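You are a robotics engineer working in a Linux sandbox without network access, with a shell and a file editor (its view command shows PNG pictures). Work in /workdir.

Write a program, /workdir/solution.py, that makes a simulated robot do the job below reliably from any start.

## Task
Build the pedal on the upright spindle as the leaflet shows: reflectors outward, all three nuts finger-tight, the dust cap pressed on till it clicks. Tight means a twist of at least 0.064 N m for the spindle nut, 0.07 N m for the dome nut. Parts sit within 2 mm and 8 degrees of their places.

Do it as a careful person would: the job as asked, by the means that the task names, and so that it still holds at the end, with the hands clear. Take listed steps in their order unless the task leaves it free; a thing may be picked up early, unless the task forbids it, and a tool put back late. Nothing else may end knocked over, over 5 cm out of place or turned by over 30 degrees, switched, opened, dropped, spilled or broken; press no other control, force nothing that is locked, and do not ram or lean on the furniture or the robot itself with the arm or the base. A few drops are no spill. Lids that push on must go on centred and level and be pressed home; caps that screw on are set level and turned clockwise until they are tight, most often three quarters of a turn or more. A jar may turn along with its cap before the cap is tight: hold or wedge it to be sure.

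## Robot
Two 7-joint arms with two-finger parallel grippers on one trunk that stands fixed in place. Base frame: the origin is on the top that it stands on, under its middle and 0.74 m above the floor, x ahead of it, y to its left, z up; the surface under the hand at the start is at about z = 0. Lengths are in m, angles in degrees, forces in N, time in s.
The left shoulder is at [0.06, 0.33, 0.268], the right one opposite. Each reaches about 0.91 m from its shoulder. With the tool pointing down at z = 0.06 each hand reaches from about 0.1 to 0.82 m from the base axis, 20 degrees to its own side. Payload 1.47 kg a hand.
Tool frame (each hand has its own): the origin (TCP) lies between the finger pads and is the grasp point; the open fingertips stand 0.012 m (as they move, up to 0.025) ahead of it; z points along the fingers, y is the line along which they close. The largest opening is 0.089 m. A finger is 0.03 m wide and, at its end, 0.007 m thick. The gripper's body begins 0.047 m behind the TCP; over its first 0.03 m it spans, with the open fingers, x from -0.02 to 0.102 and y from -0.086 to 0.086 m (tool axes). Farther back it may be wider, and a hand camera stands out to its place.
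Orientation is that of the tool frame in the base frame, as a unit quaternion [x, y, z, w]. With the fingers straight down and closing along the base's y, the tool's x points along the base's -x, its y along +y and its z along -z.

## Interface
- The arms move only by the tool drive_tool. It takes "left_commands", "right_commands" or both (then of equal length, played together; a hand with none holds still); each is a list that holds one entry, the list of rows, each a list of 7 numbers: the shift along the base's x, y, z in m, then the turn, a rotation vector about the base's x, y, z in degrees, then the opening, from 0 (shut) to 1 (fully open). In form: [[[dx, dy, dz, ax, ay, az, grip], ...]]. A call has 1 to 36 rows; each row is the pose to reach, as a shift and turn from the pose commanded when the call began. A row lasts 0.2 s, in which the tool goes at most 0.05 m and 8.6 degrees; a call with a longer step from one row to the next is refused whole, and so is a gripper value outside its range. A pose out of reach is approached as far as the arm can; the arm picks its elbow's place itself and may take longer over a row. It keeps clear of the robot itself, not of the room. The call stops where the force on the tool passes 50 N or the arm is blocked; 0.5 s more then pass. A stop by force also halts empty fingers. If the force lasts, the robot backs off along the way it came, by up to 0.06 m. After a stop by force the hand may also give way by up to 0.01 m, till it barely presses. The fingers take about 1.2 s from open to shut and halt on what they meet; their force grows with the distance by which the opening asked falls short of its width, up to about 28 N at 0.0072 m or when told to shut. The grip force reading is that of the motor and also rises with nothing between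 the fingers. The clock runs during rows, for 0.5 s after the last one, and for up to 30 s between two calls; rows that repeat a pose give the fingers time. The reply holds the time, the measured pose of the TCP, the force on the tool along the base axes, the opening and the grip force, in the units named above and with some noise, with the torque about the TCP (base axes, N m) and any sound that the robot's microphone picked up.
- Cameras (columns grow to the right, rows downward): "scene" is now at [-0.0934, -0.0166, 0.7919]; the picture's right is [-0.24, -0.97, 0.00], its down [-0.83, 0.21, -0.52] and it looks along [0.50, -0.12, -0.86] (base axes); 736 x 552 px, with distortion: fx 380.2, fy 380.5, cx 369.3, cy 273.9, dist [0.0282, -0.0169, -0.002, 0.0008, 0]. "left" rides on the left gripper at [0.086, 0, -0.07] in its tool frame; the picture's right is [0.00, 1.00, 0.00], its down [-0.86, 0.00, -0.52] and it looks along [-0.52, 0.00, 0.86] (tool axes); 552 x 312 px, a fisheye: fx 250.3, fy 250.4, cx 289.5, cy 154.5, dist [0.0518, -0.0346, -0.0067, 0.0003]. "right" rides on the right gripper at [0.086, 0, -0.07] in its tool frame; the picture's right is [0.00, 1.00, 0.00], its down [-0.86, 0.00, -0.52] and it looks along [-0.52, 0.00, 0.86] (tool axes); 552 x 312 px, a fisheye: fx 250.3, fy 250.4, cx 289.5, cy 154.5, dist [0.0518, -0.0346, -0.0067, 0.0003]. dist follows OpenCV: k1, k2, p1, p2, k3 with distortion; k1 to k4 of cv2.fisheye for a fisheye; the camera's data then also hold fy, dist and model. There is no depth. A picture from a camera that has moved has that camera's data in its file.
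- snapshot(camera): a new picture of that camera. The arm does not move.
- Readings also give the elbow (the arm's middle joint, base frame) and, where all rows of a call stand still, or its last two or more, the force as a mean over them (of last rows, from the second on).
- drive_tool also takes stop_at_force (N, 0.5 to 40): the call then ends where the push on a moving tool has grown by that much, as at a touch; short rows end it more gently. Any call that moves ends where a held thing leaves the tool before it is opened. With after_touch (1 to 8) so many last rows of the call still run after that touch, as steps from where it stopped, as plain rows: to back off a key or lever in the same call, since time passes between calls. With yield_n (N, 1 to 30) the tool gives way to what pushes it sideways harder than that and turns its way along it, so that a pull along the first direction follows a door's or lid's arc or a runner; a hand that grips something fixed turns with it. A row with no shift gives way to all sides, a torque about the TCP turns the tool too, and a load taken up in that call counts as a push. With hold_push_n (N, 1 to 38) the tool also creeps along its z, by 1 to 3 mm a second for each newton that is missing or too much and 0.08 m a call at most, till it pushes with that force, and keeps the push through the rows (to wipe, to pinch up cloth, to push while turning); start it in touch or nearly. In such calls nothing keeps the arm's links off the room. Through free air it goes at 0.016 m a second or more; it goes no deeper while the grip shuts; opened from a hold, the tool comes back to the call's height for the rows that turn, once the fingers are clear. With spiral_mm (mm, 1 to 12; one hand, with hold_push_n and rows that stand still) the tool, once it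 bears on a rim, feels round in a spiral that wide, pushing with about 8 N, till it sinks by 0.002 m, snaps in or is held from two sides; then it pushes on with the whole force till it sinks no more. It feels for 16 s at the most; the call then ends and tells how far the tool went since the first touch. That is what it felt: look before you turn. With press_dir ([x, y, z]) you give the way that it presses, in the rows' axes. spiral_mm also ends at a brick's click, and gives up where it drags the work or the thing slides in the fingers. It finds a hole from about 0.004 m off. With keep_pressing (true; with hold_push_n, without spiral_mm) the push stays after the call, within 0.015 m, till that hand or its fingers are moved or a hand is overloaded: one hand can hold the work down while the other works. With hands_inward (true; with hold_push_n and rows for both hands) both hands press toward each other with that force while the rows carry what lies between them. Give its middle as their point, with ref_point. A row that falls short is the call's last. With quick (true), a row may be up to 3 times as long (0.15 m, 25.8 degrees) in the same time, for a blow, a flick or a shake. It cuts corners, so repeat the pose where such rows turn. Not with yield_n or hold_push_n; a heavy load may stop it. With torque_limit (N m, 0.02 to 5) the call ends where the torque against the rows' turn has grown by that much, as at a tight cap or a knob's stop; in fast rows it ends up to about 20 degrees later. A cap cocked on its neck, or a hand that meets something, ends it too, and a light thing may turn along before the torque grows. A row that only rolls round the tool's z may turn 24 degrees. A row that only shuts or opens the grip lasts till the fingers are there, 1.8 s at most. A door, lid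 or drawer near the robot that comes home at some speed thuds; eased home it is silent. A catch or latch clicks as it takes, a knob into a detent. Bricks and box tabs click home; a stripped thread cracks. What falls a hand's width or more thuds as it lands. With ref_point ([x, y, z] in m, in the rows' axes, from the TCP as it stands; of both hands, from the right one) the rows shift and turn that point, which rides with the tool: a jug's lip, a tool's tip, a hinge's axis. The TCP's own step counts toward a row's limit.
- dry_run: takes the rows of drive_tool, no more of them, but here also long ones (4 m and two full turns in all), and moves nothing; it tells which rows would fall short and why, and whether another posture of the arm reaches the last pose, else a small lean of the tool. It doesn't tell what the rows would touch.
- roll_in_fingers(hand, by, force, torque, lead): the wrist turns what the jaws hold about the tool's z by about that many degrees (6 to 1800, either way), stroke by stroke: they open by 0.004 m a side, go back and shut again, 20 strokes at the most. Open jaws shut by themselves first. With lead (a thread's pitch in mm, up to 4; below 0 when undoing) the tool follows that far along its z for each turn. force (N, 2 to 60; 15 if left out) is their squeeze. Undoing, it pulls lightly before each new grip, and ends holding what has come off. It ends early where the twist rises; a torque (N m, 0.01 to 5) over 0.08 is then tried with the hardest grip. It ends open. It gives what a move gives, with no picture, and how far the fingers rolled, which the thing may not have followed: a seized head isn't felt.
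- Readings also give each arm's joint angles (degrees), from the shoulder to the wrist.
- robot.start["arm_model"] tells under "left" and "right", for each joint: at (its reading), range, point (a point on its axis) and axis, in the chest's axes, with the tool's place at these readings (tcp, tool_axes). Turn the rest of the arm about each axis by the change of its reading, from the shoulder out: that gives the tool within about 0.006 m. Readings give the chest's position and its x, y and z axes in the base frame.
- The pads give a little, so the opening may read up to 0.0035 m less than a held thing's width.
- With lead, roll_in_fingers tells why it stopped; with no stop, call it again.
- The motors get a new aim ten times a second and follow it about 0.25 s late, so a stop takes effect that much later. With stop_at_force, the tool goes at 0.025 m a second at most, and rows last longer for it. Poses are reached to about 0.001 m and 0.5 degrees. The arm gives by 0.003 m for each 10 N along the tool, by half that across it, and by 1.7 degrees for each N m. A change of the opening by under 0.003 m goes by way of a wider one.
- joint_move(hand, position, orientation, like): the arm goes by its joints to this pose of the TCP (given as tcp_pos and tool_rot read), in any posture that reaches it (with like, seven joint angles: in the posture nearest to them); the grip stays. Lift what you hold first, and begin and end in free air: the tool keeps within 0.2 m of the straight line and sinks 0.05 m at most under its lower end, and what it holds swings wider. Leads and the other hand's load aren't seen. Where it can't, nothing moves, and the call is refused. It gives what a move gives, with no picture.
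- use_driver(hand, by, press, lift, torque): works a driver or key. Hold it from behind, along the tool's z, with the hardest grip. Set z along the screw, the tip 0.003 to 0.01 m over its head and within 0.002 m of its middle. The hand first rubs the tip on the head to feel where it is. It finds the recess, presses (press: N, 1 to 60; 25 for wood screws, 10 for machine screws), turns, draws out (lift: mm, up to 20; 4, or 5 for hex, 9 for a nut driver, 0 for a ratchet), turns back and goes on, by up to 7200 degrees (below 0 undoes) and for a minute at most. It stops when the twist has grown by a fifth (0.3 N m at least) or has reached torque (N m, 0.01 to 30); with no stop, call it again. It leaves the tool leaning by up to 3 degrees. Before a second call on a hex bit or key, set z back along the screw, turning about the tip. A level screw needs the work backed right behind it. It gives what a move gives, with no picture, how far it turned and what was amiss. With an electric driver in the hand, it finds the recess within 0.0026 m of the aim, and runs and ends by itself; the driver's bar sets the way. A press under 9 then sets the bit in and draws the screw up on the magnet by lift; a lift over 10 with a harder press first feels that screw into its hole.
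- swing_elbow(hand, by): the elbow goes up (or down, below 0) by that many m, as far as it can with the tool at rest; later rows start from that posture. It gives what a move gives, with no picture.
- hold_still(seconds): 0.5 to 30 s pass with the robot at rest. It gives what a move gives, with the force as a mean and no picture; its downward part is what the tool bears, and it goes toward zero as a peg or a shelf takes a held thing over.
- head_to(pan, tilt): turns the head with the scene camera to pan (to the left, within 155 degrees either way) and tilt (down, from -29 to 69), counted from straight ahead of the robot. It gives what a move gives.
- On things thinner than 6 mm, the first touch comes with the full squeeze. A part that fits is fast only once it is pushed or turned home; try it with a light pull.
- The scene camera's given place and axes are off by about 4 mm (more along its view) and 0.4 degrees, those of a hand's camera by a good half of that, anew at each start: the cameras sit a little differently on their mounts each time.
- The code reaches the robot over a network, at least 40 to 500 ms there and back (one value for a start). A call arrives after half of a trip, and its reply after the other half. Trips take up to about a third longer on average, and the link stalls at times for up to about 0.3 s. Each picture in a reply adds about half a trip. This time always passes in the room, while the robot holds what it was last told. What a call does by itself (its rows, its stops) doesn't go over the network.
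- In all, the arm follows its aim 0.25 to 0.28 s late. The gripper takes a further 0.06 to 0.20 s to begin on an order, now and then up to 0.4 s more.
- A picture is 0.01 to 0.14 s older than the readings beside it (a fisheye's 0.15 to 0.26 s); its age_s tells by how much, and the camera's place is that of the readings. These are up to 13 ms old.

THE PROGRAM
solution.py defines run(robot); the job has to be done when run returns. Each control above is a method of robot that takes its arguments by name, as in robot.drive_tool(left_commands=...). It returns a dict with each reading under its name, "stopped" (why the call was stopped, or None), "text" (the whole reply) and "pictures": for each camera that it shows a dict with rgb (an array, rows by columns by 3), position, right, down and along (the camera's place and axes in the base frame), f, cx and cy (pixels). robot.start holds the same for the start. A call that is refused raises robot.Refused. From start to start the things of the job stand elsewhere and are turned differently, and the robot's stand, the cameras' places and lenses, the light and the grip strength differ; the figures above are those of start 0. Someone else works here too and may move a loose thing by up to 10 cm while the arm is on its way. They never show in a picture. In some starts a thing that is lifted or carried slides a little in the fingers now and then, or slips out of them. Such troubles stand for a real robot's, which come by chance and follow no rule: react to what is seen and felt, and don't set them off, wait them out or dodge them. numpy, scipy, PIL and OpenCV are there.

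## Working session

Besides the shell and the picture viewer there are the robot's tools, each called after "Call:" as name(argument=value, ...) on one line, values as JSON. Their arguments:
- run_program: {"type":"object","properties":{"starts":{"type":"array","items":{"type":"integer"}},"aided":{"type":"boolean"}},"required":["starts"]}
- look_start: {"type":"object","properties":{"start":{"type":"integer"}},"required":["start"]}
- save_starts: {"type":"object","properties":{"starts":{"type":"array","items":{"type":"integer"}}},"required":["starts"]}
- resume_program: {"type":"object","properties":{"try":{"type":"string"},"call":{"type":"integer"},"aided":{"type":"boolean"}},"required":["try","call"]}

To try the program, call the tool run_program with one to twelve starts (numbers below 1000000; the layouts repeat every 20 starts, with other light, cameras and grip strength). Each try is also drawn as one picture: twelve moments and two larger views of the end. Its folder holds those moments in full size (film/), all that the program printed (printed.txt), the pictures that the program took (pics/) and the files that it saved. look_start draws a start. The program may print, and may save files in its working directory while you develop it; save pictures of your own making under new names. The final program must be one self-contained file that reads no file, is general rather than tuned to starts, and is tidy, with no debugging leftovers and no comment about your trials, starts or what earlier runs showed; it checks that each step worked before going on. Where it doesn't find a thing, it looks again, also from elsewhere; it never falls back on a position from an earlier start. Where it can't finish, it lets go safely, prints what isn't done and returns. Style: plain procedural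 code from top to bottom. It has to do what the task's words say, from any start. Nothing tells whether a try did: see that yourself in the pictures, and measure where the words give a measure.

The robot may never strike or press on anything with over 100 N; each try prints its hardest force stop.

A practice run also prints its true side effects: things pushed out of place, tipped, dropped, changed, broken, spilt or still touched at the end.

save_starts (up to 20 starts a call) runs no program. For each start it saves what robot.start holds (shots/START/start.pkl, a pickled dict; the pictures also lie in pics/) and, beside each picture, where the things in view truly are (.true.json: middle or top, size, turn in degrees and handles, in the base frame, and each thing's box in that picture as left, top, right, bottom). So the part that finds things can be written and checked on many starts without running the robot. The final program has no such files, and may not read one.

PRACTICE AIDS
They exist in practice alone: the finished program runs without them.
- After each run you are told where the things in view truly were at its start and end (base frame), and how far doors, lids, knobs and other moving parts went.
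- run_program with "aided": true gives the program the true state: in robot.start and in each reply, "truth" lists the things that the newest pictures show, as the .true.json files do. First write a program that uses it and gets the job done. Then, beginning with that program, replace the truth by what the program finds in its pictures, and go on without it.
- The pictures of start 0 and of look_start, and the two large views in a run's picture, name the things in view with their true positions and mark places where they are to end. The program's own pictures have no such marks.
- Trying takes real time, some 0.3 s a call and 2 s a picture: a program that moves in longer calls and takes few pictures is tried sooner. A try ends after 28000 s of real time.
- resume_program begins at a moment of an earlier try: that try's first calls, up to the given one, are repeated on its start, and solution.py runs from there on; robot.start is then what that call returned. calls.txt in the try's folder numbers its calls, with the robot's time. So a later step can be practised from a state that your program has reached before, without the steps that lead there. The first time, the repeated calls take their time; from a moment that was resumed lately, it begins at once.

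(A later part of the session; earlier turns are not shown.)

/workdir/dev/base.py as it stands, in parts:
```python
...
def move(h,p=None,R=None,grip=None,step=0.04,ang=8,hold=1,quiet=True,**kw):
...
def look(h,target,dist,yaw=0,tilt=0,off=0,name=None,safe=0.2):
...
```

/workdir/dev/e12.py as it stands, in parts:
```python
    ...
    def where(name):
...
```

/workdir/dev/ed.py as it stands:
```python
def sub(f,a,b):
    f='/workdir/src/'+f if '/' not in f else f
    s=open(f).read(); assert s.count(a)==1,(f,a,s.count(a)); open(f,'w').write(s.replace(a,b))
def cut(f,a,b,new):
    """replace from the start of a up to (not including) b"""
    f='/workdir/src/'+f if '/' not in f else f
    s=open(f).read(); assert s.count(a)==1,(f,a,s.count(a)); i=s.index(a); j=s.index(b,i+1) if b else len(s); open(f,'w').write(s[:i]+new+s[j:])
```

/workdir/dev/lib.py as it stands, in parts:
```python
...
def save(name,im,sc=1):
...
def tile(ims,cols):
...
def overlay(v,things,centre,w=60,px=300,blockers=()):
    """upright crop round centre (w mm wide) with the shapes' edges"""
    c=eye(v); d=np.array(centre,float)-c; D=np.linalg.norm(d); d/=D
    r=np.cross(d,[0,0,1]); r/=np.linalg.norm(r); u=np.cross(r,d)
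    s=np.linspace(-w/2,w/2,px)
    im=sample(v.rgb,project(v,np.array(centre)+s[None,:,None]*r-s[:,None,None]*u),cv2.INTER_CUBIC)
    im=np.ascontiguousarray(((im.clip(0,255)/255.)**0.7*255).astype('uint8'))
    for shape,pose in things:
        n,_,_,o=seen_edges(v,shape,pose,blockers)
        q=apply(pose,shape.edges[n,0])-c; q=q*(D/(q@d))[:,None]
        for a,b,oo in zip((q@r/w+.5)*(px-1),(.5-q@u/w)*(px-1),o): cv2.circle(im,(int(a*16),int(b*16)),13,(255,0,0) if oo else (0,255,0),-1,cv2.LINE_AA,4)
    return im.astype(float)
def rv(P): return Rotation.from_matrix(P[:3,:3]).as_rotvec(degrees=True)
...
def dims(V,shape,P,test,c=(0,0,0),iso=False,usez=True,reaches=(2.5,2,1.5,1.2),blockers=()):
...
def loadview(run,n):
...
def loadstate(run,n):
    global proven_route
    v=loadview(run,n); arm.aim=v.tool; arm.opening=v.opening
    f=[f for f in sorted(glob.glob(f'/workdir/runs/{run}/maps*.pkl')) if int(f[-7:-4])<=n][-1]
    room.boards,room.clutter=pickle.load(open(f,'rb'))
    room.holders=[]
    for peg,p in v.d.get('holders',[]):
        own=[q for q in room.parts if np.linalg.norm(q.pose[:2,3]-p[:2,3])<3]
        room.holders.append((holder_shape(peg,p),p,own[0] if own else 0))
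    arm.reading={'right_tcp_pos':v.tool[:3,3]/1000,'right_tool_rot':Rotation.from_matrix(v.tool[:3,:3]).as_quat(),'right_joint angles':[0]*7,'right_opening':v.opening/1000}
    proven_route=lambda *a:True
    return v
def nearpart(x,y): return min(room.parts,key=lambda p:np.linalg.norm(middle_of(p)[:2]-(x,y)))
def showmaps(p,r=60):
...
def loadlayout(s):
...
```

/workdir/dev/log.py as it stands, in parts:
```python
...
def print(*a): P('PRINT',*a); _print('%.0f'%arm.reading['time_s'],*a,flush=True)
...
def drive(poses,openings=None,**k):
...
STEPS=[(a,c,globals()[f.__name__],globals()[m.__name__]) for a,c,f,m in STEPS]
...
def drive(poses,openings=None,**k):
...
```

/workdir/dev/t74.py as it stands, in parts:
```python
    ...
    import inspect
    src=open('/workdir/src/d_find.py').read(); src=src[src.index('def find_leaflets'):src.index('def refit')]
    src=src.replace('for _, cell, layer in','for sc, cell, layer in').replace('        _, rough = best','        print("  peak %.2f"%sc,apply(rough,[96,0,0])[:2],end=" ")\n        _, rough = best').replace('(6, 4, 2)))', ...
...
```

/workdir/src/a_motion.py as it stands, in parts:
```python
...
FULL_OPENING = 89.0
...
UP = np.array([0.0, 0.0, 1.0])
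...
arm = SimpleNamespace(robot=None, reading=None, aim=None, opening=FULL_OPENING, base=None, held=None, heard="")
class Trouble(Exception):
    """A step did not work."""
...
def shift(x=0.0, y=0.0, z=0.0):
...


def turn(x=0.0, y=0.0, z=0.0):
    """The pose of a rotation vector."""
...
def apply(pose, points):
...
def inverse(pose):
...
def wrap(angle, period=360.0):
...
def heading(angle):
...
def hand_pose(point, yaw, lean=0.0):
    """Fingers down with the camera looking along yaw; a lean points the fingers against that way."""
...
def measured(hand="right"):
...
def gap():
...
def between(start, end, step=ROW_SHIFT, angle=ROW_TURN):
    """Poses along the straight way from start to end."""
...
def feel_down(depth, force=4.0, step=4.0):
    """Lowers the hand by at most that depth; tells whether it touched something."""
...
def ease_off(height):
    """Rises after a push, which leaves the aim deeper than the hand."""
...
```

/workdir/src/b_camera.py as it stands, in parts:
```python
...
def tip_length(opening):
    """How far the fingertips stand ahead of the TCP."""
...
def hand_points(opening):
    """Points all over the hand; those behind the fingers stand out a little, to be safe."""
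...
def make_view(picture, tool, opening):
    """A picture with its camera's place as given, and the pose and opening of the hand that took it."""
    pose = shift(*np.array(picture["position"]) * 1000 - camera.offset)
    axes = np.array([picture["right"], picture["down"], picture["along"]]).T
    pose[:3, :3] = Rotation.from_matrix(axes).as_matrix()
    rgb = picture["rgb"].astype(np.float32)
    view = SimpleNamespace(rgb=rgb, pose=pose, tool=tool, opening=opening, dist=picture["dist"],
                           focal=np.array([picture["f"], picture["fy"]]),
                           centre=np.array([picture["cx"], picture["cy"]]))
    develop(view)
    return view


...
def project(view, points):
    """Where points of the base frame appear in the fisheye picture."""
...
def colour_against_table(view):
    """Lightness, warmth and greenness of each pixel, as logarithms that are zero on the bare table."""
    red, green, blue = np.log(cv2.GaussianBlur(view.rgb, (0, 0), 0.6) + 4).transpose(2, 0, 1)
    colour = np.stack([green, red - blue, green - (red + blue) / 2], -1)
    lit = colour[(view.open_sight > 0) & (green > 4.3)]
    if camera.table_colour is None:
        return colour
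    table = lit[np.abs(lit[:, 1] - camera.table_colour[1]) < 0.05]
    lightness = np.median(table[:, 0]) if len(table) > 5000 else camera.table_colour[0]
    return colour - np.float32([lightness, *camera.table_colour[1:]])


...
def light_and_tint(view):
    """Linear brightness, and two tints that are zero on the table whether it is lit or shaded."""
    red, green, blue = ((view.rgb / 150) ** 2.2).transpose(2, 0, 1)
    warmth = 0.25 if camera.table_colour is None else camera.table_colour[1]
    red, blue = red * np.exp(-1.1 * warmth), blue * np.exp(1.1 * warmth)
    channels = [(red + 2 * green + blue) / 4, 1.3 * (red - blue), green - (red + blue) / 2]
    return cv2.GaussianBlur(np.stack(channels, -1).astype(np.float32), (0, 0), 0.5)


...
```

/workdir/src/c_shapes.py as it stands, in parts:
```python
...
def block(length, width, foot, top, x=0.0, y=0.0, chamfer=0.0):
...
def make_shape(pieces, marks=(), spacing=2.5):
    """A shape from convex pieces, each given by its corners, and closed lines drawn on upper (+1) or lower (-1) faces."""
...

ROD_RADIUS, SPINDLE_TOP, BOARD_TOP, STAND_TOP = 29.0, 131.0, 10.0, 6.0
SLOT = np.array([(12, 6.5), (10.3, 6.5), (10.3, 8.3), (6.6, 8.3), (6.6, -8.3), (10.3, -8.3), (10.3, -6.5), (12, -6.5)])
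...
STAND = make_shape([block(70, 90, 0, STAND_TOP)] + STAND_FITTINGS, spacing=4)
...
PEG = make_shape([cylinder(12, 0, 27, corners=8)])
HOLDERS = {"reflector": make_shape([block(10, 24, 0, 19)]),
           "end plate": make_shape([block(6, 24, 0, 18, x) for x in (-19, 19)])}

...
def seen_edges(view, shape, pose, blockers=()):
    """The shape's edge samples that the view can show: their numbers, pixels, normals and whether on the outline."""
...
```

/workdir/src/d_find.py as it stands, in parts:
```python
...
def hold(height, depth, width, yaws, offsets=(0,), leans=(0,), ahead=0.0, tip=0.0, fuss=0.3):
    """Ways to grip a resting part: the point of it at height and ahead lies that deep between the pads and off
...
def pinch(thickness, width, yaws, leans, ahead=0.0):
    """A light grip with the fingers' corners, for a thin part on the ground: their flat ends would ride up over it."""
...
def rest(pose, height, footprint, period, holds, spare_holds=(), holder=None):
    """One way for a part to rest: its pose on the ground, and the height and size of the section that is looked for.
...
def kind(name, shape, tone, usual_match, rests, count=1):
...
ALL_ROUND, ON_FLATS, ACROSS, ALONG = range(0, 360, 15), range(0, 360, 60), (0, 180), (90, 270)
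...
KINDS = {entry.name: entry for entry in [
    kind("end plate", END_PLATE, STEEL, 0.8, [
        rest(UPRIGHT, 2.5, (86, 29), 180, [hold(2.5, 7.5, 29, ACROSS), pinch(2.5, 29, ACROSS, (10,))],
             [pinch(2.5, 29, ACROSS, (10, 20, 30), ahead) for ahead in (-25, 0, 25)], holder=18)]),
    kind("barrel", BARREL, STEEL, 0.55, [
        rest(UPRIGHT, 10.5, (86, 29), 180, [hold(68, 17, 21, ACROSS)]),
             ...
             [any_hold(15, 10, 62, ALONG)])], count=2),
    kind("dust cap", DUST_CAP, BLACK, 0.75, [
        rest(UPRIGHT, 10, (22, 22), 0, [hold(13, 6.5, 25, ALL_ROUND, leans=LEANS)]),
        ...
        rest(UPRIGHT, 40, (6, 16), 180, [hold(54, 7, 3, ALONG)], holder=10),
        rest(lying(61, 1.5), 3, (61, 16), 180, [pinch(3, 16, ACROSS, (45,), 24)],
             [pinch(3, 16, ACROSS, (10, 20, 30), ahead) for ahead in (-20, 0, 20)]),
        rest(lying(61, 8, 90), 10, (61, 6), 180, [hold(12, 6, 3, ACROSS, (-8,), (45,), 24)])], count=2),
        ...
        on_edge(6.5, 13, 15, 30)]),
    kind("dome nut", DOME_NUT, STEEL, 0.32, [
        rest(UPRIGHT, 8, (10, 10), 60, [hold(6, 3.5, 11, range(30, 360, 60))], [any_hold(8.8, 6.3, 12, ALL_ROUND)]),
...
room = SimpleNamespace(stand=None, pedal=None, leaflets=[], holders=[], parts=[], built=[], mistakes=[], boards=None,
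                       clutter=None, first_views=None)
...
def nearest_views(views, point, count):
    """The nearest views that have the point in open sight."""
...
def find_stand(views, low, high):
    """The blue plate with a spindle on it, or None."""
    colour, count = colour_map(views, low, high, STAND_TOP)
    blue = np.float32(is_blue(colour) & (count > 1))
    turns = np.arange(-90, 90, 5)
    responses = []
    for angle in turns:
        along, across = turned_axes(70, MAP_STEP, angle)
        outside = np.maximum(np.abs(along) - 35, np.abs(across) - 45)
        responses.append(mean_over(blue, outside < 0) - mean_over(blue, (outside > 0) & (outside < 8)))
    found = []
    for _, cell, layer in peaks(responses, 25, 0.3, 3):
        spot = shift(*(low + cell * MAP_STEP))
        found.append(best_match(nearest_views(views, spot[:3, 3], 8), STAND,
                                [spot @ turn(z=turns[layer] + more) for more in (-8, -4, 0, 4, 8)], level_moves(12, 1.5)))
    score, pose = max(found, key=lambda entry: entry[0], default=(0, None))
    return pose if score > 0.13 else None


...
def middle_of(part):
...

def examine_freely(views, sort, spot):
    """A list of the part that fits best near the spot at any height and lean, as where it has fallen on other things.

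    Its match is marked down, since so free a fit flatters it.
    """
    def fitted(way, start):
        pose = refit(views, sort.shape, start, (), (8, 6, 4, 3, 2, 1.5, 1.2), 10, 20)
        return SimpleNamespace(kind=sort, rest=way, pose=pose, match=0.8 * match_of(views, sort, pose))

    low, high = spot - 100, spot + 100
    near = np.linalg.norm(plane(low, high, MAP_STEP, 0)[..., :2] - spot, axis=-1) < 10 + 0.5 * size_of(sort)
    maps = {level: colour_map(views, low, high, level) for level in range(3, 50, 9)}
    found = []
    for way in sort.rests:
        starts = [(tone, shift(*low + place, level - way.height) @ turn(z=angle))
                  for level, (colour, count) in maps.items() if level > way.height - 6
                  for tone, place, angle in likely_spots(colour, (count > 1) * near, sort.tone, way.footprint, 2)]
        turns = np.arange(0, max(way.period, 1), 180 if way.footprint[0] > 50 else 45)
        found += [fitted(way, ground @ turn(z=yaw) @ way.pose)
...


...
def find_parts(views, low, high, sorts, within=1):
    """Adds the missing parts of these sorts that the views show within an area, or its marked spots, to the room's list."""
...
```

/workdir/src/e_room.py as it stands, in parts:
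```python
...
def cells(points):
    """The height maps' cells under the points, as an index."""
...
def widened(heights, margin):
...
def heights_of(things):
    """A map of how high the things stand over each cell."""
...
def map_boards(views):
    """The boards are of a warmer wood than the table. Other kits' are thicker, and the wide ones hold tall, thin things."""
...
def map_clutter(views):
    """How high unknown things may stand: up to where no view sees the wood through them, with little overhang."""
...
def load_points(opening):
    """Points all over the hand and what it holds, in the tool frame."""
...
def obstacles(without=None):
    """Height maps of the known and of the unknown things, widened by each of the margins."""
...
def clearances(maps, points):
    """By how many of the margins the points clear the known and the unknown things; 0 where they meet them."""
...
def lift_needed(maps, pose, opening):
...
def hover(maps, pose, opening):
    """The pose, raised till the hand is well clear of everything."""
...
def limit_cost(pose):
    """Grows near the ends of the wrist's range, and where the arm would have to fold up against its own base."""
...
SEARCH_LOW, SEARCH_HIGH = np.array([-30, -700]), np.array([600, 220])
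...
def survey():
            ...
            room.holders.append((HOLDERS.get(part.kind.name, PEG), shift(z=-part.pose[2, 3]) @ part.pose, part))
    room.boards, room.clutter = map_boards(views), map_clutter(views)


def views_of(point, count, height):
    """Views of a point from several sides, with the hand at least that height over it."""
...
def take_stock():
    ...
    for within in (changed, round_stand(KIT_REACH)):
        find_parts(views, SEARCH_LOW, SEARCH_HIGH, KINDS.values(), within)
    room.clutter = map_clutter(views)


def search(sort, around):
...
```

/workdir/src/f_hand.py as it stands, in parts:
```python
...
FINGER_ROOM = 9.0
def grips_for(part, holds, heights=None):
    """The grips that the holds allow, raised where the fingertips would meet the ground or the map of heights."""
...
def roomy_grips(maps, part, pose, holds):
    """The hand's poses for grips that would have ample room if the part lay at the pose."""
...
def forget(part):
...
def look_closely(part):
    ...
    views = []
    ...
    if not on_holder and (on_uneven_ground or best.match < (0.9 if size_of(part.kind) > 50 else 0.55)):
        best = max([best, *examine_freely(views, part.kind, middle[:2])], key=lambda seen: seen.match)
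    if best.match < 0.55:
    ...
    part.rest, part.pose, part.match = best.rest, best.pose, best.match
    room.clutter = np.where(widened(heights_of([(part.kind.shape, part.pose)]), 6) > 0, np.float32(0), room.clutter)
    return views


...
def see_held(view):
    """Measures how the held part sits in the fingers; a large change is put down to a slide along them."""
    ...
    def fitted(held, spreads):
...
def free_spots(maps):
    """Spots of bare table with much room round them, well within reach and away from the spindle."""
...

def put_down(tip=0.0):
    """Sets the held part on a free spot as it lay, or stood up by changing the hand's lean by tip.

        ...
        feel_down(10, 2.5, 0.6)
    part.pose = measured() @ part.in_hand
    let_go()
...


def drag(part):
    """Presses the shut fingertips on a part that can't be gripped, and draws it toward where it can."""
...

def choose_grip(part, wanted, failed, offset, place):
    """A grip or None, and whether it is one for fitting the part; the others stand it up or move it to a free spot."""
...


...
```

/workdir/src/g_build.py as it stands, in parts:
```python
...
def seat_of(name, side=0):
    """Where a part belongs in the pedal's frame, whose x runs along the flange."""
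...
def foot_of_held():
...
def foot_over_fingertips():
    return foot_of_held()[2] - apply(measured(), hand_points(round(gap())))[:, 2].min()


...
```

```bash
cd /workdir; export OMP_NUM_THREADS=1 OPENBLAS_NUM_THREADS=1; cat > /tmp/e1.py <<'EOF'
exec(open('/workdir/dev/ed.py').read())
# memory
sub('b_camera.py','''    rgb = picture["rgb"].astype(np.float32)
    view = SimpleNamespace(rgb=rgb, pose=pose,''','''    view = SimpleNamespace(rgb=picture["rgb"], pose=pose,''')
sub('b_camera.py','cv2.GaussianBlur(view.rgb, (0, 0), 0.6)','cv2.GaussianBlur(np.float32(view.rgb), (0, 0), 0.6)')
sub('b_camera.py','((view.rgb / 150) ** 2.2)','((np.float32(view.rgb) / 150) ** 2.2)')
sub('e_room.py','''    room.boards, room.clutter = map_boards(views), map_clutter(views)
''','''    room.boards, room.clutter = map_boards(views), map_clutter(views)
    for view in room.first_views:
        del view.light, view.grain
''')
# free refit from the known pose
sub('d_find.py','def examine_freely(views, sort, spot):','def examine_freely(views, sort, spot, guesses=()):')
sub('d_find.py','''    found = []
    for way in sort.rests:
        starts =''','''    found = [fitted(guess.rest, guess.pose) for guess in guesses]
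    for way in sort.rests:
        starts =''')
sub('f_hand.py','examine_freely(views, part.kind, middle[:2])]','examine_freely(views, part.kind, middle[:2], [part])]')
# flat reflector
sub('d_find.py','''[pinch(3, 16, ACROSS, (45,), 24)],
             [pinch(3, 16, ACROSS, (10, 20, 30), ahead) for ahead in (-20, 0, 20)]),''','''[hold(1.5, 6.7, 16, ACROSS, (-9.3,), (45, 40, 50), 21)],
             [pinch(3, 16, ACROSS, (10, 20, 30, 45), ahead) for ahead in (0, -20, 20)], holder=LEDGE_TOP),''')
sub('c_shapes.py','ROD_RADIUS, SPINDLE_TOP, BOARD_TOP, STAND_TOP = 29.0, 131.0, 10.0, 6.0','ROD_RADIUS, SPINDLE_TOP, BOARD_TOP, STAND_TOP, LEDGE_TOP = 29.0, 131.0, 10.0, 6.0, 19.0')
sub('c_shapes.py','block(10, 24, 0, 19)','block(10, 24, 0, LEDGE_TOP)')
sub('g_build.py','''    return foot_of_held()[2] - apply(measured(), hand_points(round(gap())))[:, 2].min()''','''    return foot_of_held()[2] - apply(measured(), [(x, 0, tip_length(gap())) for x in (-16, 16)])[:, 2].min()''')
EOF
python3 /tmp/e1.py
sed -i 's/im=sample(v.rgb,/im=sample(np.float32(v.rgb),/' dev/lib.py
grep -n "close reflector\|INJECT\|TRUTH" runs/039_start5/log.txt runs/039_start6/log.txt | cut -c1-200 | head -30; cat dev/cv.py
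```

```text
runs/039_start5/log.txt:25: 202.3   INJECT barrel at [ 262.8 -128.   227.3]
runs/039_start5/log.txt:32: 266.1  TRUTH [(array([ 353., -157.,   13.]), 66.0, 93)]
runs/039_start5/log.txt:86: 560.2   INJECT tread at [ 293.7 -185.7  183.9]
runs/039_start5/log.txt:93: 640.7  TRUTH [(array([ 162., -409.,   31.]), 107.0, 0), (array([ 292., -197.,   20.]), 22.0, 94)]
runs/039_start5/log.txt:146: 959.2    close reflector views 136 n 3  [ 279.9 -253.2   40.5] yaw 1  tilt 0 match 1.25 true-bel [0.1 0.2 0.5] yaw 0.0 tilt 0
runs/039_start5/log.txt:151: 977.9   INJECT reflector at [ 281.9 -197.2  198.8]
runs/039_start5/log.txt:158:1057.0  TRUTH [(array([ 279., -317.,   41.]), 0.0, 0), (array([ 296., -161.,    2.]), 177.0, 90)]
runs/039_start5/log.txt:163:1096.3    close reflector views 159 n 3  [ 279.4 -317.4   40.5] yaw 1  tilt 0 match 1.21 true-bel [-0.4  0.4  0.5] yaw 0.0 tilt 0
runs/039_start5/log.txt:176:1184.4    close reflector views 171 n 3  [ 296.2 -160.9    1.5] yaw -50 L tilt 0 match 1.75 true-bel [-0.2 -0.1  0.5] yaw 177.0 tilt 90
runs/039_start5/log.txt:224:1458.7  TRUTH [(array([250., -93.,  76.]), 87.0, 0), (array([ 303., -205.,    8.]), 90.0, 101)]
runs/039_start5/log.txt:227:1496.9    close reflector views 205 n 3  [ 303.  -204.9    8.3] yaw -83 L tilt 12 match 1.35 true-bel [ 0.  -0.1 -0.3] yaw 90.0 tilt 101
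runs/039_start5/log.txt:242:1565.8    close reflector views 211 n 3  [ 358.3 -113.9    1.5] yaw 99 L tilt 0 match 1.79 true-bel [-0.3 -0.1  0.5] yaw -178.0 tilt 90
runs/039_start5/log.txt:272:1777.1  TRUTH [(array([250., -92.,  76.]), 87.0, 0), (array([ 255., -206.,    2.]), 7.0, 90)]
runs/039_start5/log.txt:276:1815.2    close reflector views 243 n 3  [ 254.4 -205.7    1.5] yaw -38 L tilt 0 match 1.69 true-bel [ 0.6 -0.3  0.5] yaw 7.0 tilt 90
runs/039_start5/log.txt:287:1873.6    close reflector views 246 n 3  [ 294.1 -193.5    1.5] yaw -104 L tilt 0 match 1.20 true-bel [-9.1 -2.5  0.5] yaw 16.0 tilt 90
runs/039_start5/log.txt:298:1931.5    close reflector views 252 n 3  [ 354.9 -150.1    1.5] yaw -31 L tilt 0 match 1.38 true-bel [-0.9 -2.9  0.5] yaw -120.0 tilt 90
runs/039_start5/log.txt:317:2085.9  TRUTH [(array([250., -92.,  76.]), 87.0, 0), (array([ 242., -235.,   12.]), -115.0, 90)]
runs/039_start5/log.txt:322:2127.7    close reflector views 283 n 3  [ 241.6 -234.9   11.5] yaw 80 L tilt 0 match 1.76 true-bel [ 0.4 -0.1  0.5] yaw -115.0 tilt 90
runs/039_start5/log.txt:334:2186.3    close reflector views 289 n 3  [ 358.  -146.3    1.5] yaw 33 L tilt 0 match 1.76 true-bel [-0.   0.3  0.5] yaw 180.0 tilt 90
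runs/039_start5/log.txt:355:2457.9    close reflector views 300 n 3  [ 358.6 -145.4    1.5] yaw 44 L tilt 0 match 1.76 true-bel [0.4 0.4 0.5] yaw -4.0 tilt 90
runs/039_start5/log.txt:377:2631.5  TRUTH [(array([250., -92.,  76.]), 87.0, 0), (array([ 182., -233.,   12.]), -78.0, 90)]
runs/039_start5/log.txt:382:2668.6    close reflector views 332 n 3  [ 181.9 -232.6   11.5] yaw 12 L tilt 0 match 1.67 true-bel [ 0.1 -0.4  0.5] yaw -78.0 tilt 90
runs/039_start5/log.txt:401:2728.3    close reflector views 338 n 3  [ 356.9 -114.6    1.5] yaw 39 L tilt 0 match 1.76 true-bel [ 0.1 -0.4  0.5] yaw 178.0 tilt 90
runs/039_start6/log.txt:25: 212.2   INJECT barrel at [ 298.9 -130.4  226.5]
runs/039_start6/log.txt:32: 282.4  TRUTH [(array([ 209., -156.,   42.]), 114.0, 0)]
runs/039_start6/log.txt:89: 569.1   INJECT tread at [193.1 -96.7  98.5]
runs/039_start6/log.txt:96: 642.9  TRUTH [(array([ 186., -315.,   12.]), -2.0, 90), (array([112., -84.,  12.]), -130.0, 90)]
runs/039_start6/log.txt:147: 980.5    close reflector views 133 n 3  [ 348.  -240.2   40.5] yaw -2  tilt 0 match 1.16 true-bel [-0.   0.2  0.5] yaw -2.0 tilt 0
runs/039_start6/log.txt:152:1002.4   INJECT reflector at [ 328.9 -153.4  219.6]
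runs/039_start6/log.txt:159:1083.1  TRUTH [(array([ 345., -304.,   41.]), -1.0, 0), (array([ 309., -192.,    2.]), -79.0, 90)]
# cv.py cols run:n:x,y,z[:w] ...
exec(open('/workdir/dev/lib.py').read())
ims=[]
for a in sys.argv[2:]:
    r,ns,c,*w=a.split(':')
    for n in ns.split(','):
        v=loadview(r,int(n)); ims.append(overlay(v,[],eval(c),float(w[0]) if w else 160,int(os.environ.get("PX",280))))
save('pv',tile(ims,int(sys.argv[1])))
```

```bash
cd /workdir; export OMP_NUM_THREADS=1 OPENBLAS_NUM_THREADS=1; cat > dev/t84.py <<'EOF'
exec(open('/workdir/dev/lib.py').read())
V=[loadview('039_start5',n) for n in (283,284,285,205,206,207,243,244,245)]
loadstate('039_start5',283)
H=[(s,p) for s,p,o in room.holders if s is HOLDERS['reflector']]
s,p=min(H,key=lambda h:abs(h[1][1,3]+253))
V=nearest_views(V,p[:3,3]+19*UP,6)
print(p[:3,3],dims(V,s,p,lambda x,y,z:z>18.9))
save('pv',tile([overlay(v,[(s,p)] if i%2 else [],p[:3,3]+15*UP,60,240) for i,v in enumerate(V)],3))
EOF
python3 dev/t84.py
```

```text
[ 279.62 -252.74    0.  ] (np.float64(9.615007116228785), np.float64(22.788076493340185), np.float64(0.09829453544948472))
```

View /workdir/pics/pv.png

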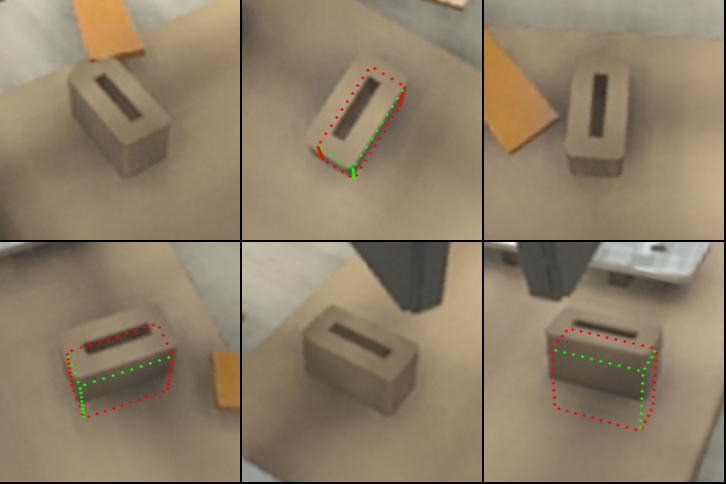

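```bash
cd /workdir; export OMP_NUM_THREADS=1 OPENBLAS_NUM_THREADS=1; cat > dev/t84.py <<'EOF'
exec(open('/workdir/dev/lib.py').read())
V=[loadview('039_start5',n) for n in (283,284,285,205,206,207,243,244,245)]
loadstate('039_start5',283)
H=[(s,p) for s,p,o in room.holders if s is HOLDERS['reflector']]
s,p=min(H,key=lambda h:abs(h[1][1,3]+253))
s=make_shape([block(13,26,10,24,chamfer=2)],spacing=1.5)
V=nearest_views(V,p[:3,3]+19*UP,6)
print(p[:3,3],dims(V,s,p,lambda x,y,z:z>23.9,reaches=(4,3,2,1.5,1.2)))
save('pv',tile([overlay(v,[(s,p)],p[:3,3]+15*UP,60,180) for i,v in enumerate(V)],6))
EOF
python3 dev/t84.py
```

```text
[ 279.62 -252.74    0.  ] (np.float64(10.991962970526695), np.float64(26.908826800788333), np.float64(0.29827793357850274))
```

View /workdir/pics/pv.png

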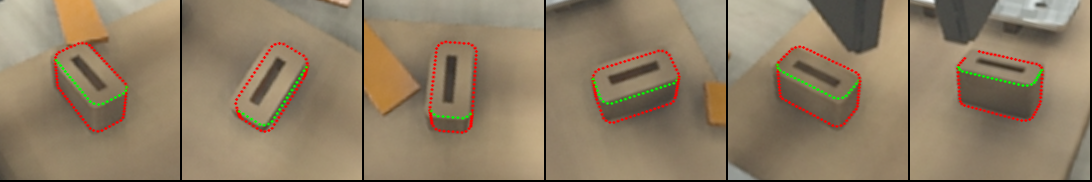

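```bash
cd /workdir; export OMP_NUM_THREADS=1 OPENBLAS_NUM_THREADS=1; cat > /tmp/e2.py <<'EOF'
exec(open('/workdir/dev/ed.py').read())
sub('c_shapes.py','10.0, 6.0, 19.0','10.0, 6.0, 24.0')
sub('c_shapes.py','block(10, 24, 0, LEDGE_TOP)','block(12, 26, 0, LEDGE_TOP, chamfer=2)')
sub('d_find.py','hold(1.5, 6.7, 16, ACROSS, (-9.3,), (45, 40, 50), 21)','hold(1.5, 8, 16, ACROSS, (-8,), (45, 40, 50), 22)')
cut('f_hand.py','def put_down(tip=0.0):','    part.pose = measured() @ part.in_hand','''def ledges_for(part):
    """Like free_spots, the tops of the reflectors' holders: there the fingers can reach down beside one that lies flat."""
    return [(0, pose[:3, 3] + LEDGE_TOP * UP) for shape, pose, _ in room.holders
            if shape is HOLDERS["reflector"] and part.rest.holder == LEDGE_TOP]


def put_down(tip=0.0):
    """Sets the held part on a free spot as it lay, or stood up by changing the hand's lean by tip.

    Where it can, it chooses a spot and turn at which the part can be gripped properly.
    """
    maps, part = obstacles(), arm.held
    middle = apply(part.in_hand, part.kind.shape.corners.mean(0))
    options = []
    for (size, spot), yaw in product(free_spots(maps) + ledges_for(part), range(0, 360, 30)):
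        pose = turn(z=yaw) @ part.rest.pose @ inverse(part.in_hand) @ turn(y=tip)
        lowest = apply(pose, load_points(gap()))[:, 2].min()
        pose = shift(*(spot - apply(pose, middle))[:2], spot[2] + 4 - lowest) @ pose
        resting = shift(z=-4) @ pose @ part.in_hand
        then = [] if tip else list(islice(roomy_grips(maps, part, resting, part.rest.holds), 1))
        options.append(SimpleNamespace(pose=pose, ground=spot[2], then=then, cost=-size / 20))
    place = (safest(maps, [option for option in options if option.then], lambda option: gap() + FINGER_ROOM, 2)
             or safest(maps, [option for option in options if not option.then], lambda option: gap() + FINGER_ROOM, 1))
    if place is None:
        raise Trouble("there is no free spot on the table")
    travel(hover(maps, place.pose, gap()))
    see_held(look())
    lowest = apply(arm.aim, load_points(gap()))[:, 2].min()
    if not feel_down(lowest - place.ground - 4, 4, 3):
        feel_down(4.3 if place.ground else 10, 2.5, 0.6)
''')
EOF
python3 /tmp/e2.py
cat > dev/t85.py <<'EOF'
exec(open('/workdir/dev/lib.py').read())
K=KINDS['reflector']
class Got(Exception): pass
def travel(p): raise Got
_safest=safest
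def safest(*a):
    r=_safest(*a); safest.r=r; safest.n=len(a[1]); return r
for s in range(20):
    line=''
    for gone in ([0],[1],[0,1]):
        loadlayout(s); R=[p for p in room.parts if p.kind is K]
        room.pedal=room.stand@turn(z=90)
        room.built=[SimpleNamespace(kind=KINDS[n],seat=seat_of(n,sd)) for n,sd,*_ in STEPS[:7]]
        room.parts=[p for p in room.parts if p.kind.name in('reflector','end plate','dome nut','dust cap') and not any(p is R[i] for i in gone)]
        part=SimpleNamespace(kind=K,rest=K.rests[1],pose=shift(300,0)@K.rests[1].pose)
        g=next(grips_for(part,part.rest.spare_holds)); part.in_hand=inverse(g.pose)@part.pose; part.grip=g; arm.held=part; arm.reading['right_opening']=0.016
        try: put_down()
        except Got: r=safest.r; line+=' | g%d n%d %s'%(r.ground,safest.n,'lim %.1f'%limit_cost(r.then[0]) if r.then else 'NONE')
    print(s,line,flush=True)
EOF
time python3 dev/t85.py
```

```text
0  | g24 n6 lim 0.0 | g24 n10 lim 0.0 | g24 n12 lim 0.0
1  | g24 n8 lim 0.0 | g24 n10 lim 0.0 | g24 n14 lim 0.0
2  | g24 n2 lim 0.0 | g24 n4 lim 0.0 | g24 n8 lim 0.0
3  | g24 n4 lim 0.0 | g24 n6 lim 0.0 | g24 n8 lim 0.0
4  | g24 n8 lim 0.0 | g24 n8 lim 0.0 | g24 n12 lim 0.0
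5  | g24 n6 lim 0.0 | g24 n4 lim 2.3 | g24 n8 lim 0.0
6  | g0 n190 NONE | g24 n4 lim 0.0 | g24 n4 lim 0.0
7  | g24 n8 lim 3.0 | g24 n10 lim 0.0 | g24 n14 lim 0.0
8  | g24 n4 lim 0.0 | g24 n2 lim 0.0 | g24 n6 lim 0.0
9  | g24 n6 lim 0.0 | g24 n4 lim 0.0 | g24 n12 lim 0.0
10  | g24 n4 lim 4.4 | g24 n10 lim 0.0 | g24 n12 lim 0.0
11  | g24 n8 lim 0.0 | g24 n8 lim 0.0 | g24 n12 lim 0.0
12  | g24 n2 lim 0.0 | g24 n4 lim 0.0 | g24 n8 lim 0.0
13  | g24 n2 lim 3.7 | g24 n4 lim 0.0 | g24 n6 lim 0.0
14  | g24 n6 lim 0.0 | g24 n6 lim 0.0 | g24 n8 lim 0.0
15  | g24 n10 lim 0.0 | g24 n8 lim 0.0 | g24 n14 lim 0.0
16  | g24 n8 lim 0.0 | g24 n4 lim 0.0 | g24 n8 lim 0.0
17  | g24 n10 lim 0.0 | g24 n4 lim 0.0 | g24 n14 lim 0.0
18  | g24 n8 lim 0.0 | g24 n8 lim 0.0 | g24 n16 lim 0.0
19  | g24 n4 lim 0.0 | g24 n4 lim 0.0 | g24 n10 lim 0.0
real	0m11.822s
user	0m10.808s
sys	0m0.863s
```

```bash
cd /workdir; export OMP_NUM_THREADS=1 OPENBLAS_NUM_THREADS=1; sed -i 's/(-8,), (45, 40, 50), 22)/(-8,), (45, 38, 52, 32), 22)/' src/d_find.py
cat > dev/t86.py <<'EOF'
exec(open('/workdir/dev/lib.py').read())
ims=[]
for run,n,x,y in (('039_start6',168,309,-192),('039_start7',119,None,None)):
    v=loadstate(run,n)
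    p=nearpart(x,y) if x else next(q for q in room.parts if q.kind.name=='end plate')
    print(run,middle_of(p),room.stand[:3,3],rv(p.pose@inverse(p.rest.pose)))
    ims+=[overlay(v,[],middle_of(p),200,360)]+showmaps(p)
save('pv',tile(ims,3))
EOF
python3 dev/t86.py
```

```text
039_start6 [ 309.39 -192.19    1.5 ] [ 298.28 -130.08    0.  ] [-0.   -0.    9.95]
039_start7 [ 277.37 -286.53   20.03] [ 298.24 -129.48    0.  ] [-11.58 -52.13 146.8 ]
```

View /workdir/pics/pv.png

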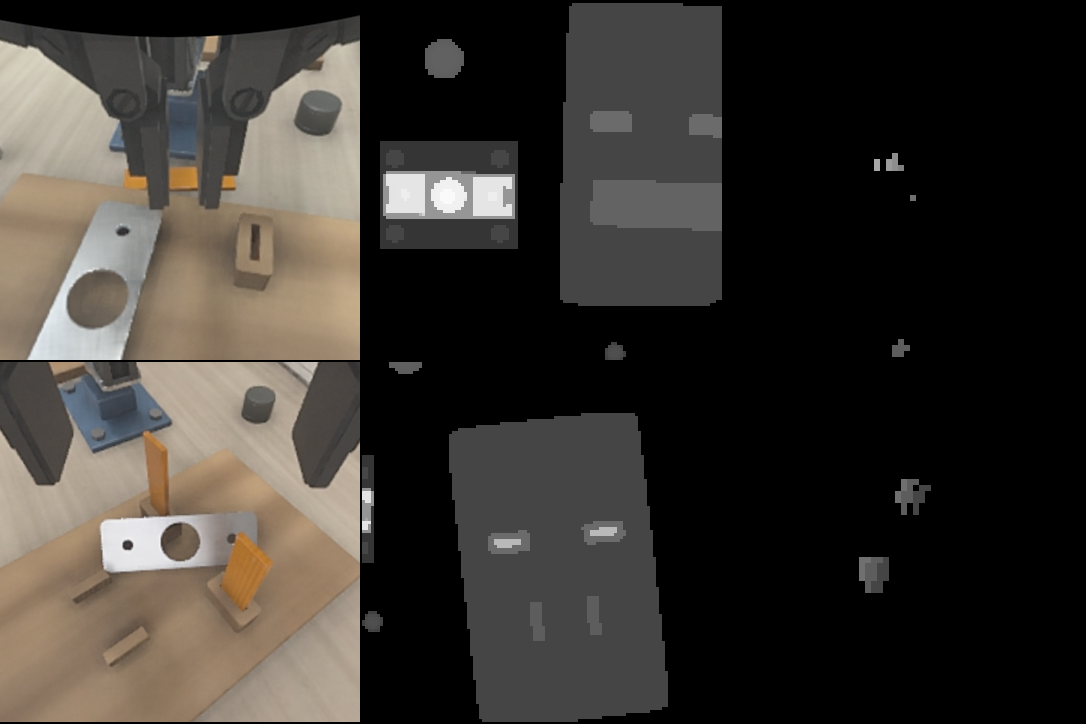

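```bash
cd /workdir; export OMP_NUM_THREADS=1 OPENBLAS_NUM_THREADS=1; cat > /tmp/e3.py <<'EOF'
exec(open('/workdir/dev/ed.py').read())
cut('f_hand.py','def drag(part):','def choose_grip','''def touches_on(maps, part):
    """The clear poses in which the shut fingertips rest on a part, each with a cost."""
    ground, tops = part.pose @ inverse(part.rest.pose), widened(heights_of([(part.kind.shape, part.pose)]), 4)
    length = part.rest.footprint[0]
    for ahead, yaw, lean in product((0, -0.35, 0.35) if length > 50 else (0,), range(0, 360, 20), (0, 20, 40, 60)):
        spot = apply(ground, [ahead * length, 0, part.rest.height])
        pose = hand_pose([*spot[:2], tops[cells(spot)] + 1], yaw, lean) @ shift(15 * (lean > 0), 0, -tip_length(0))
        if min(clearances(maps, apply(pose, hand_points(0)))):
            yield lean / 12 + 3 * abs(ahead), pose


def drag(part):
    """Presses the shut fingertips on a part that can't be gripped, and draws it toward where it can."""
    maps = obstacles(without=part)
    outline = apply(part.rest.pose, part.kind.shape.edges[:, 0])
    underside = apply(part.pose @ inverse(part.rest.pose), outline * [0.55, 0.55, 0] + 2 * UP)
    touches, options = list(touches_on(maps, part)), []
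    for angle, length in product(ALL_ROUND, (20, 45, 80)):
        moves = [shift(*heading(angle) * reach) for reach in range(length, 0, -5)]
        way = np.vstack([apply(move, underside) for move in moves])
        blocked = np.mean(way[:, 2] < maps[0][0][cells(way)])
        if blocked < 0.2:
            grips = roomy_grips(maps, part, moves[0] @ part.pose, part.rest.spare_holds + part.rest.holds)
            cost = (length / 30 if next(grips, None) is not None else 12 - length / 30) + 8 * (blocked > 0) + 60 * blocked
            for effort, pose in touches:
                least = min(min(clearances(maps, apply(move @ pose, hand_points(0)))) for move in moves[::4])
                options += [SimpleNamespace(pose=pose, then=[moves[0] @ pose], move=moves[0],
                                            cost=cost + effort - least)] * (least > 0)
    best = safest(maps, options, lambda option: 0, 1)
    if best is None:
        raise Trouble(f"the hand can't get at the {part.kind.name}")
    set_opening(0)
    travel(hover(obstacles(), best.pose, 0))
    feel_down(arm.aim[2, 3] - best.pose[2, 3] + np.ptp(outline[:, 2]) + 5, 3, 1.5)
    start = measured()
    drive([arm.aim] * 3 + between(arm.aim, best.move @ arm.aim, 3), hold_push_n=3, press_dir=[0, 0, -1])
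    part.pose = shift(*(measured() - start)[:2, 3]) @ part.pose
    ease_off(max(10.0, lift_needed(obstacles(), arm.aim, 0)))
    set_opening(FULL_OPENING)


''')
EOF
python3 /tmp/e3.py
cat > dev/t87.py <<'EOF'
# random flat drops: is there a grip, or a drag that leads to one?
exec(open('/workdir/dev/lib.py').read())
class Got(Exception): pass
def set_opening(o): raise Got
_safest=safest
def safest(*a):
    safest.r=_safest(*a); return safest.r
rng=np.random.default_rng(int(sys.argv[3]) if len(sys.argv)>3 else 0)
def chain(part):
    out=''
    for k in range(4):
        g,ready=choose_grip(part,True,[],0,None)
        if g: return out+('G' if ready or g.tip else 'S')
        try: drag(part)
        except Got: part.pose=safest.r.move@part.pose; out+='d'
        except Trouble: return out+'X'
    return out+'X'
if sys.argv[1]=='cases':
  for run,n,x,y in (('039_start6',168,309,-192),('039_start7',119,None,None)):
    v=loadstate(run,n); t=time.time()
    p=nearpart(x,y) if x else next(q for q in room.parts if q.kind.name=='end plate')
    print(chain(p),middle_of(p),time.time()-t)
else:
  step,ri=map(int,sys.argv[1].split(',')); K=KINDS[STEPS[step][0]]; way=K.rests[ri]; res=[]
  while len(res)<int(sys.argv[2]):
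    s=int(rng.integers(20)); loadlayout(s); room.pedal=room.stand@turn(z=90)
    room.built=[SimpleNamespace(kind=KINDS[n],seat=seat_of(n,sd)) for n,sd,*_ in STEPS[:step]]
    src=[p for p in room.parts if p.kind is K][0].pose[:3,3]*[1,1,0]
    for n,*_ in STEPS[:step+1]: forget(next(p for p in room.parts if p.kind.name==n))
    m=obstacles(); h=np.maximum(m[0][0],m[1][0])
    for _ in range(20):
        at=src+(room.stand[:3,3]-src)*rng.uniform(0,1)+rng.normal(0,25,3)*[1,1,0]
        P=shift(*at)@turn(z=rng.uniform(0,360))@way.pose
        under=h[heights_of([(K.shape,P)])>0]
        if np.ptp(under)<1 and under.max()<11: break
    else: continue
    part=SimpleNamespace(kind=K,rest=way,pose=shift(z=under.max())@P); room.parts.append(part)
    r=chain(part); res.append(r+('' if 'X' not in r else '(%d %s)'%(s,np.round(at-room.stand[:3,3])[:2])))
  print(K.name,ri,' '.join(res))
EOF
time python3 dev/t87.py cases; time python3 dev/t87.py 8,1 40
```

```text
X [ 309.39 -192.19    1.5 ] 0.61098313331604
dddS [ 221.08 -174.03   20.03] 22.522928714752197
reflector 1 S S S S S S S S S S dS S S dS S S S S S S S S S dS S S S S S S S S dS S dS dS S S S S
real	0m23.727s
user	0m23.510s
sys	0m0.163s

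real	0m28.001s
user	0m27.201s
sys	0m0.666s
```

```bash
cd /workdir; export OMP_NUM_THREADS=1 OPENBLAS_NUM_THREADS=1; cat > dev/t88.py <<'EOF'
exec(open('/workdir/dev/lib.py').read())
v=loadstate('039_start6',168); part=nearpart(309,-192); maps=obstacles(part)
ground, tops = part.pose @ inverse(part.rest.pose), widened(heights_of([(part.kind.shape, part.pose)]), 4)
for ahead,yaw,lean in product((-.35,.35),(0,20,160,180,200,340),(20,40,60)):
    if (ahead>0)!=(abs(wrap(yaw))<90): continue
    spot = apply(ground, [ahead * 61, 0, part.rest.height])
    pose = hand_pose([*spot[:2], tops[cells(spot)] + 1], yaw, lean) @ shift(15 * (lean > 0), 0, -tip_length(0))
    P=apply(pose,hand_points(0)); o=''
    for m in maps:
        d=m[0][cells(P)]+.4-P[:,2]; i=d.argmax(); o+=' | %.0f %s %s'%(d[i],P[i].round(),hand_points(0)[i].round())
    print(spot[:2].round(),yaw,lean,o)
EOF
python3 dev/t88.py
```

```text
[ 288. -196.] 160 20  | 75 [ 291. -169.   34.] [-11. -26.  -6.] | 19 [ 297. -199.    7.] [-5. -0. 24.]
[ 288. -196.] 160 40  | 75 [ 287. -168.   34.] [ -4. -26.  -6.] | 16 [ 295. -198.   10.] [-5. -0. 24.]
[ 288. -196.] 160 60  | 61 [ 288. -168.   48.] [ 18. -26.  -6.] | 89 [ 54. -52. 114.] [ -55.  -55. -264.]
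[ 288. -196.] 180 20  | 73 [ 289. -170.   36.] [ -4. -26.  -6.] | 28 [ 317. -189.   15.] [16. -7. 24.]
[ 288. -196.] 180 40  | 65 [ 289. -170.   44.] [ 11. -26.  -6.] | 16 [ 296. -199.   10.] [-5.  4. 24.]
[ 288. -196.] 180 60  | -3 [ 288. -196.    3.] [-16.  -0.  24.] | 128 [  87. -251.   74.] [ -55.   55. -185.]
[ 288. -196.] 200 20  | 70 [ 286. -169.   39.] [  4. -26.  -6.] | 28 [ 316. -186.   15.] [16. -0. 24.]
[ 288. -196.] 200 40  | 61 [ 285. -169.   48.] [ 18. -26.  -6.] | 33 [ 123. -298.  169.] [ -55.   39. -225.]
[ 288. -196.] 200 60  | 2 [ 281. -206.    9.] [-16.   7.  13.] | 128 [  96. -257.   74.] [ -55.   -8. -185.]
[ 330. -189.] 0 20  | 65 [ 310. -169.   43.] [18. 20. -6.] | 43 [ 321. -182.    7.] [-5.  7. 24.]
[ 330. -189.] 0 40  | -3 [ 331. -189.    3.] [-16.  -0.  24.] | 38 [ 320. -182.   12.] [-2.  7. 24.]
[ 330. -189.] 0 60  | 158 [ 594. -173.  110.] [ -55.   16. -257.] | 32 [ 322. -182.   19.] [ 2.  7. 24.]
[ 330. -189.] 20 20  | 68 [ 308. -169.   41.] [11. 26. -6.] | 44 [ 323. -184.    6.] [-9.  7. 24.]
[ 330. -189.] 20 40  | 2 [ 571. -159.  224.] [ -55.  -55. -296.] | 40 [ 321. -184.   10.] [-5.  7. 24.]
[ 330. -189.] 20 60  | 158 [ 591. -135.  110.] [ -55.  -39. -257.] | 35 [ 322. -184.   15.] [-2.  7. 24.]
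[ 330. -189.] 340 20  | 94 [ 305. -172.   15.] [16.  7. 24.] | 49 [ 318. -177.   10.] [ 2.  7. 24.]
[ 330. -189.] 340 40  | 23 [ 311. -174.   24.] [16.  7. 24.] | 41 [ 318. -177.   17.] [ 5.  7. 24.]
[ 330. -189.] 340 60  | 158 [ 596. -227.  110.] [ -55.   55. -257.] | 30 [ 326. -187.   12.] [-5. -0. 24.]
```

```bash
cd /workdir; export OMP_NUM_THREADS=1 OPENBLAS_NUM_THREADS=1; cat > /tmp/e4.py <<'EOF'
exec(open('/workdir/dev/ed.py').read())
sub('e_room.py','''        find_parts(views, SEARCH_LOW, SEARCH_HIGH, KINDS.values(), within)
    room.clutter = map_clutter(views)
''','''        find_parts(views, SEARCH_LOW, SEARCH_HIGH, KINDS.values(), within)
    clutter, in_pedals_shade = map_clutter(views), widened(heights_of([(STAND, room.stand)]), 50) > 0
    room.clutter = np.where(in_pedals_shade, np.minimum(clutter, room.clutter), clutter)
''')
sub('f_hand.py','widened(heights_of([(part.kind.shape, part.pose)]), 6) > 0, np.float32(0)','widened(heights_of([(part.kind.shape, part.pose)]), 10) > 0, np.float32(0)')
EOF
python3 /tmp/e4.py
sed -i "s/    print(chain(p),middle_of(p),time.time()-t)/    room.clutter=room.clutter*(widened(heights_of([(STAND, room.stand)]), 50)==0); print(chain(p),middle_of(p),time.time()-t); break/" dev/t87.py
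python3 dev/t87.py cases; for a in 9,0 6,1 12,1 1,1; do timeout 100 python3 dev/t87.py $a 25; done
```

```text
dS [ 352.86 -180.55    1.5 ] 0.873781681060791
end plate 0 G G S dS dG S dS dS G S G S S S S G S G G dS dS G S S S
tread 1 G G S G S S G S S S G G S S S S S G G S S S G S S
dust cap 1 G G G G S G S S S G S S G G G S S G G G G G dG S dG
barrel 1 S S S S S S S G S S S G G dS S S S G S S S G S G S
```

```bash
cd /workdir; grep -n -B3 "not where it was" runs/039_start13/log.txt | grep -v PRINT | cut -c1-170 | head -24
```

```text
334-2164.3      > swing_elbow {'by': 0.3}   z 163.4 side [-0.3 -0.2] F [-0.4, -0.2, -0.5] T [0.01, -0.02, 0.0] gap 21.6 
335-2166.9    close dome nut views 221 n 3  [ 133.5 -121.5    6.5] yaw -2  tilt 0 match 1.07 true-bel [0.5 0.5 0.5] yaw -1.0 tilt 0
336-2166.9    grip yaw 28 lean -0 point [ 8.   0.  21.4] roll -127 clear [6, 6]
337:2173.8    TROUBLE the dome nut is not where it was
--
342-2246.6    close dome nut views 233 n 3  [115.  -40.5   6.5] yaw 11  tilt 0 match 1.17 true-bel [-0.   0.5  0.5] yaw 5.0 tilt 0
343-2246.6    grip None
344-2246.6    grip yaw -154 lean -30 point [ 7.   0.  18.6] roll 58 clear [6, 4]
345:2256.2    TROUBLE the dome nut is not where it was
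347-2277.9    close dome nut views 237 n 3  [115.  -40.3   6.5] yaw 5  tilt 0 match 1.08 true-bel [0.  0.3 0.5] yaw 5.0 tilt 0
348-2277.9    grip None
349-2277.9    grip yaw -175 lean -30 point [ 7.   0.  18.6] roll 83 clear [6, 4]
350:2286.2    TROUBLE the dome nut is not where it was
--
354-2308.9    grip None
355-2308.9    grip yaw -237 lean -30 point [ 7.   0.  18.6] roll 128 clear [6, 4]
356-2319.8      > swing_elbow {'by': 0.3}   z 229.4 side [-0.8  0. ] F [0.7, -0.1, 0.2] T [0.0, 0.02, 0.0] gap 20.6 
357:2321.8    TROUBLE the dome nut is not where it was
```

```bash
cd /workdir; export OMP_NUM_THREADS=1 OPENBLAS_NUM_THREADS=1; cat > dev/t89.py <<'EOF'
exec(open('/workdir/dev/lib.py').read())
ims=[]
for n,x,y in ((224,133,-121),(236,115,-40),(240,115,-40)):
    v=loadview('039_start13',n); p=nearpart(x,y)
    print(n,v.d['stack'][-2:],middle_of(p),len(seen_edges(v,p.kind.shape,p.pose)[0]),len(nearest_views([v],middle_of(p),1)),project(v,middle_of(p)),v.tool[:3,3])
    ims.append(cv2.resize(v.rgb,None,fx=.66,fy=.66))
save('pv',tile(ims,3))
EOF
python3 dev/t89.py
```

```text
224 ['fit_dome_nut', 'pick'] [ 133.52 -121.46    6.54] 63 1 [286.84 163.43] [ 141.3 -117.6   49.1]
236 ['fit_dome_nut', 'pick'] [115.02 -40.47   6.54] 0 0 [287.32  -8.01] [117.8 -38.7 227.3]
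240 ['fit_dome_nut', 'pick'] [114.96 -40.27   6.54] 0 0 [287.52  -6.14] [119.1 -40.  228.3]
```

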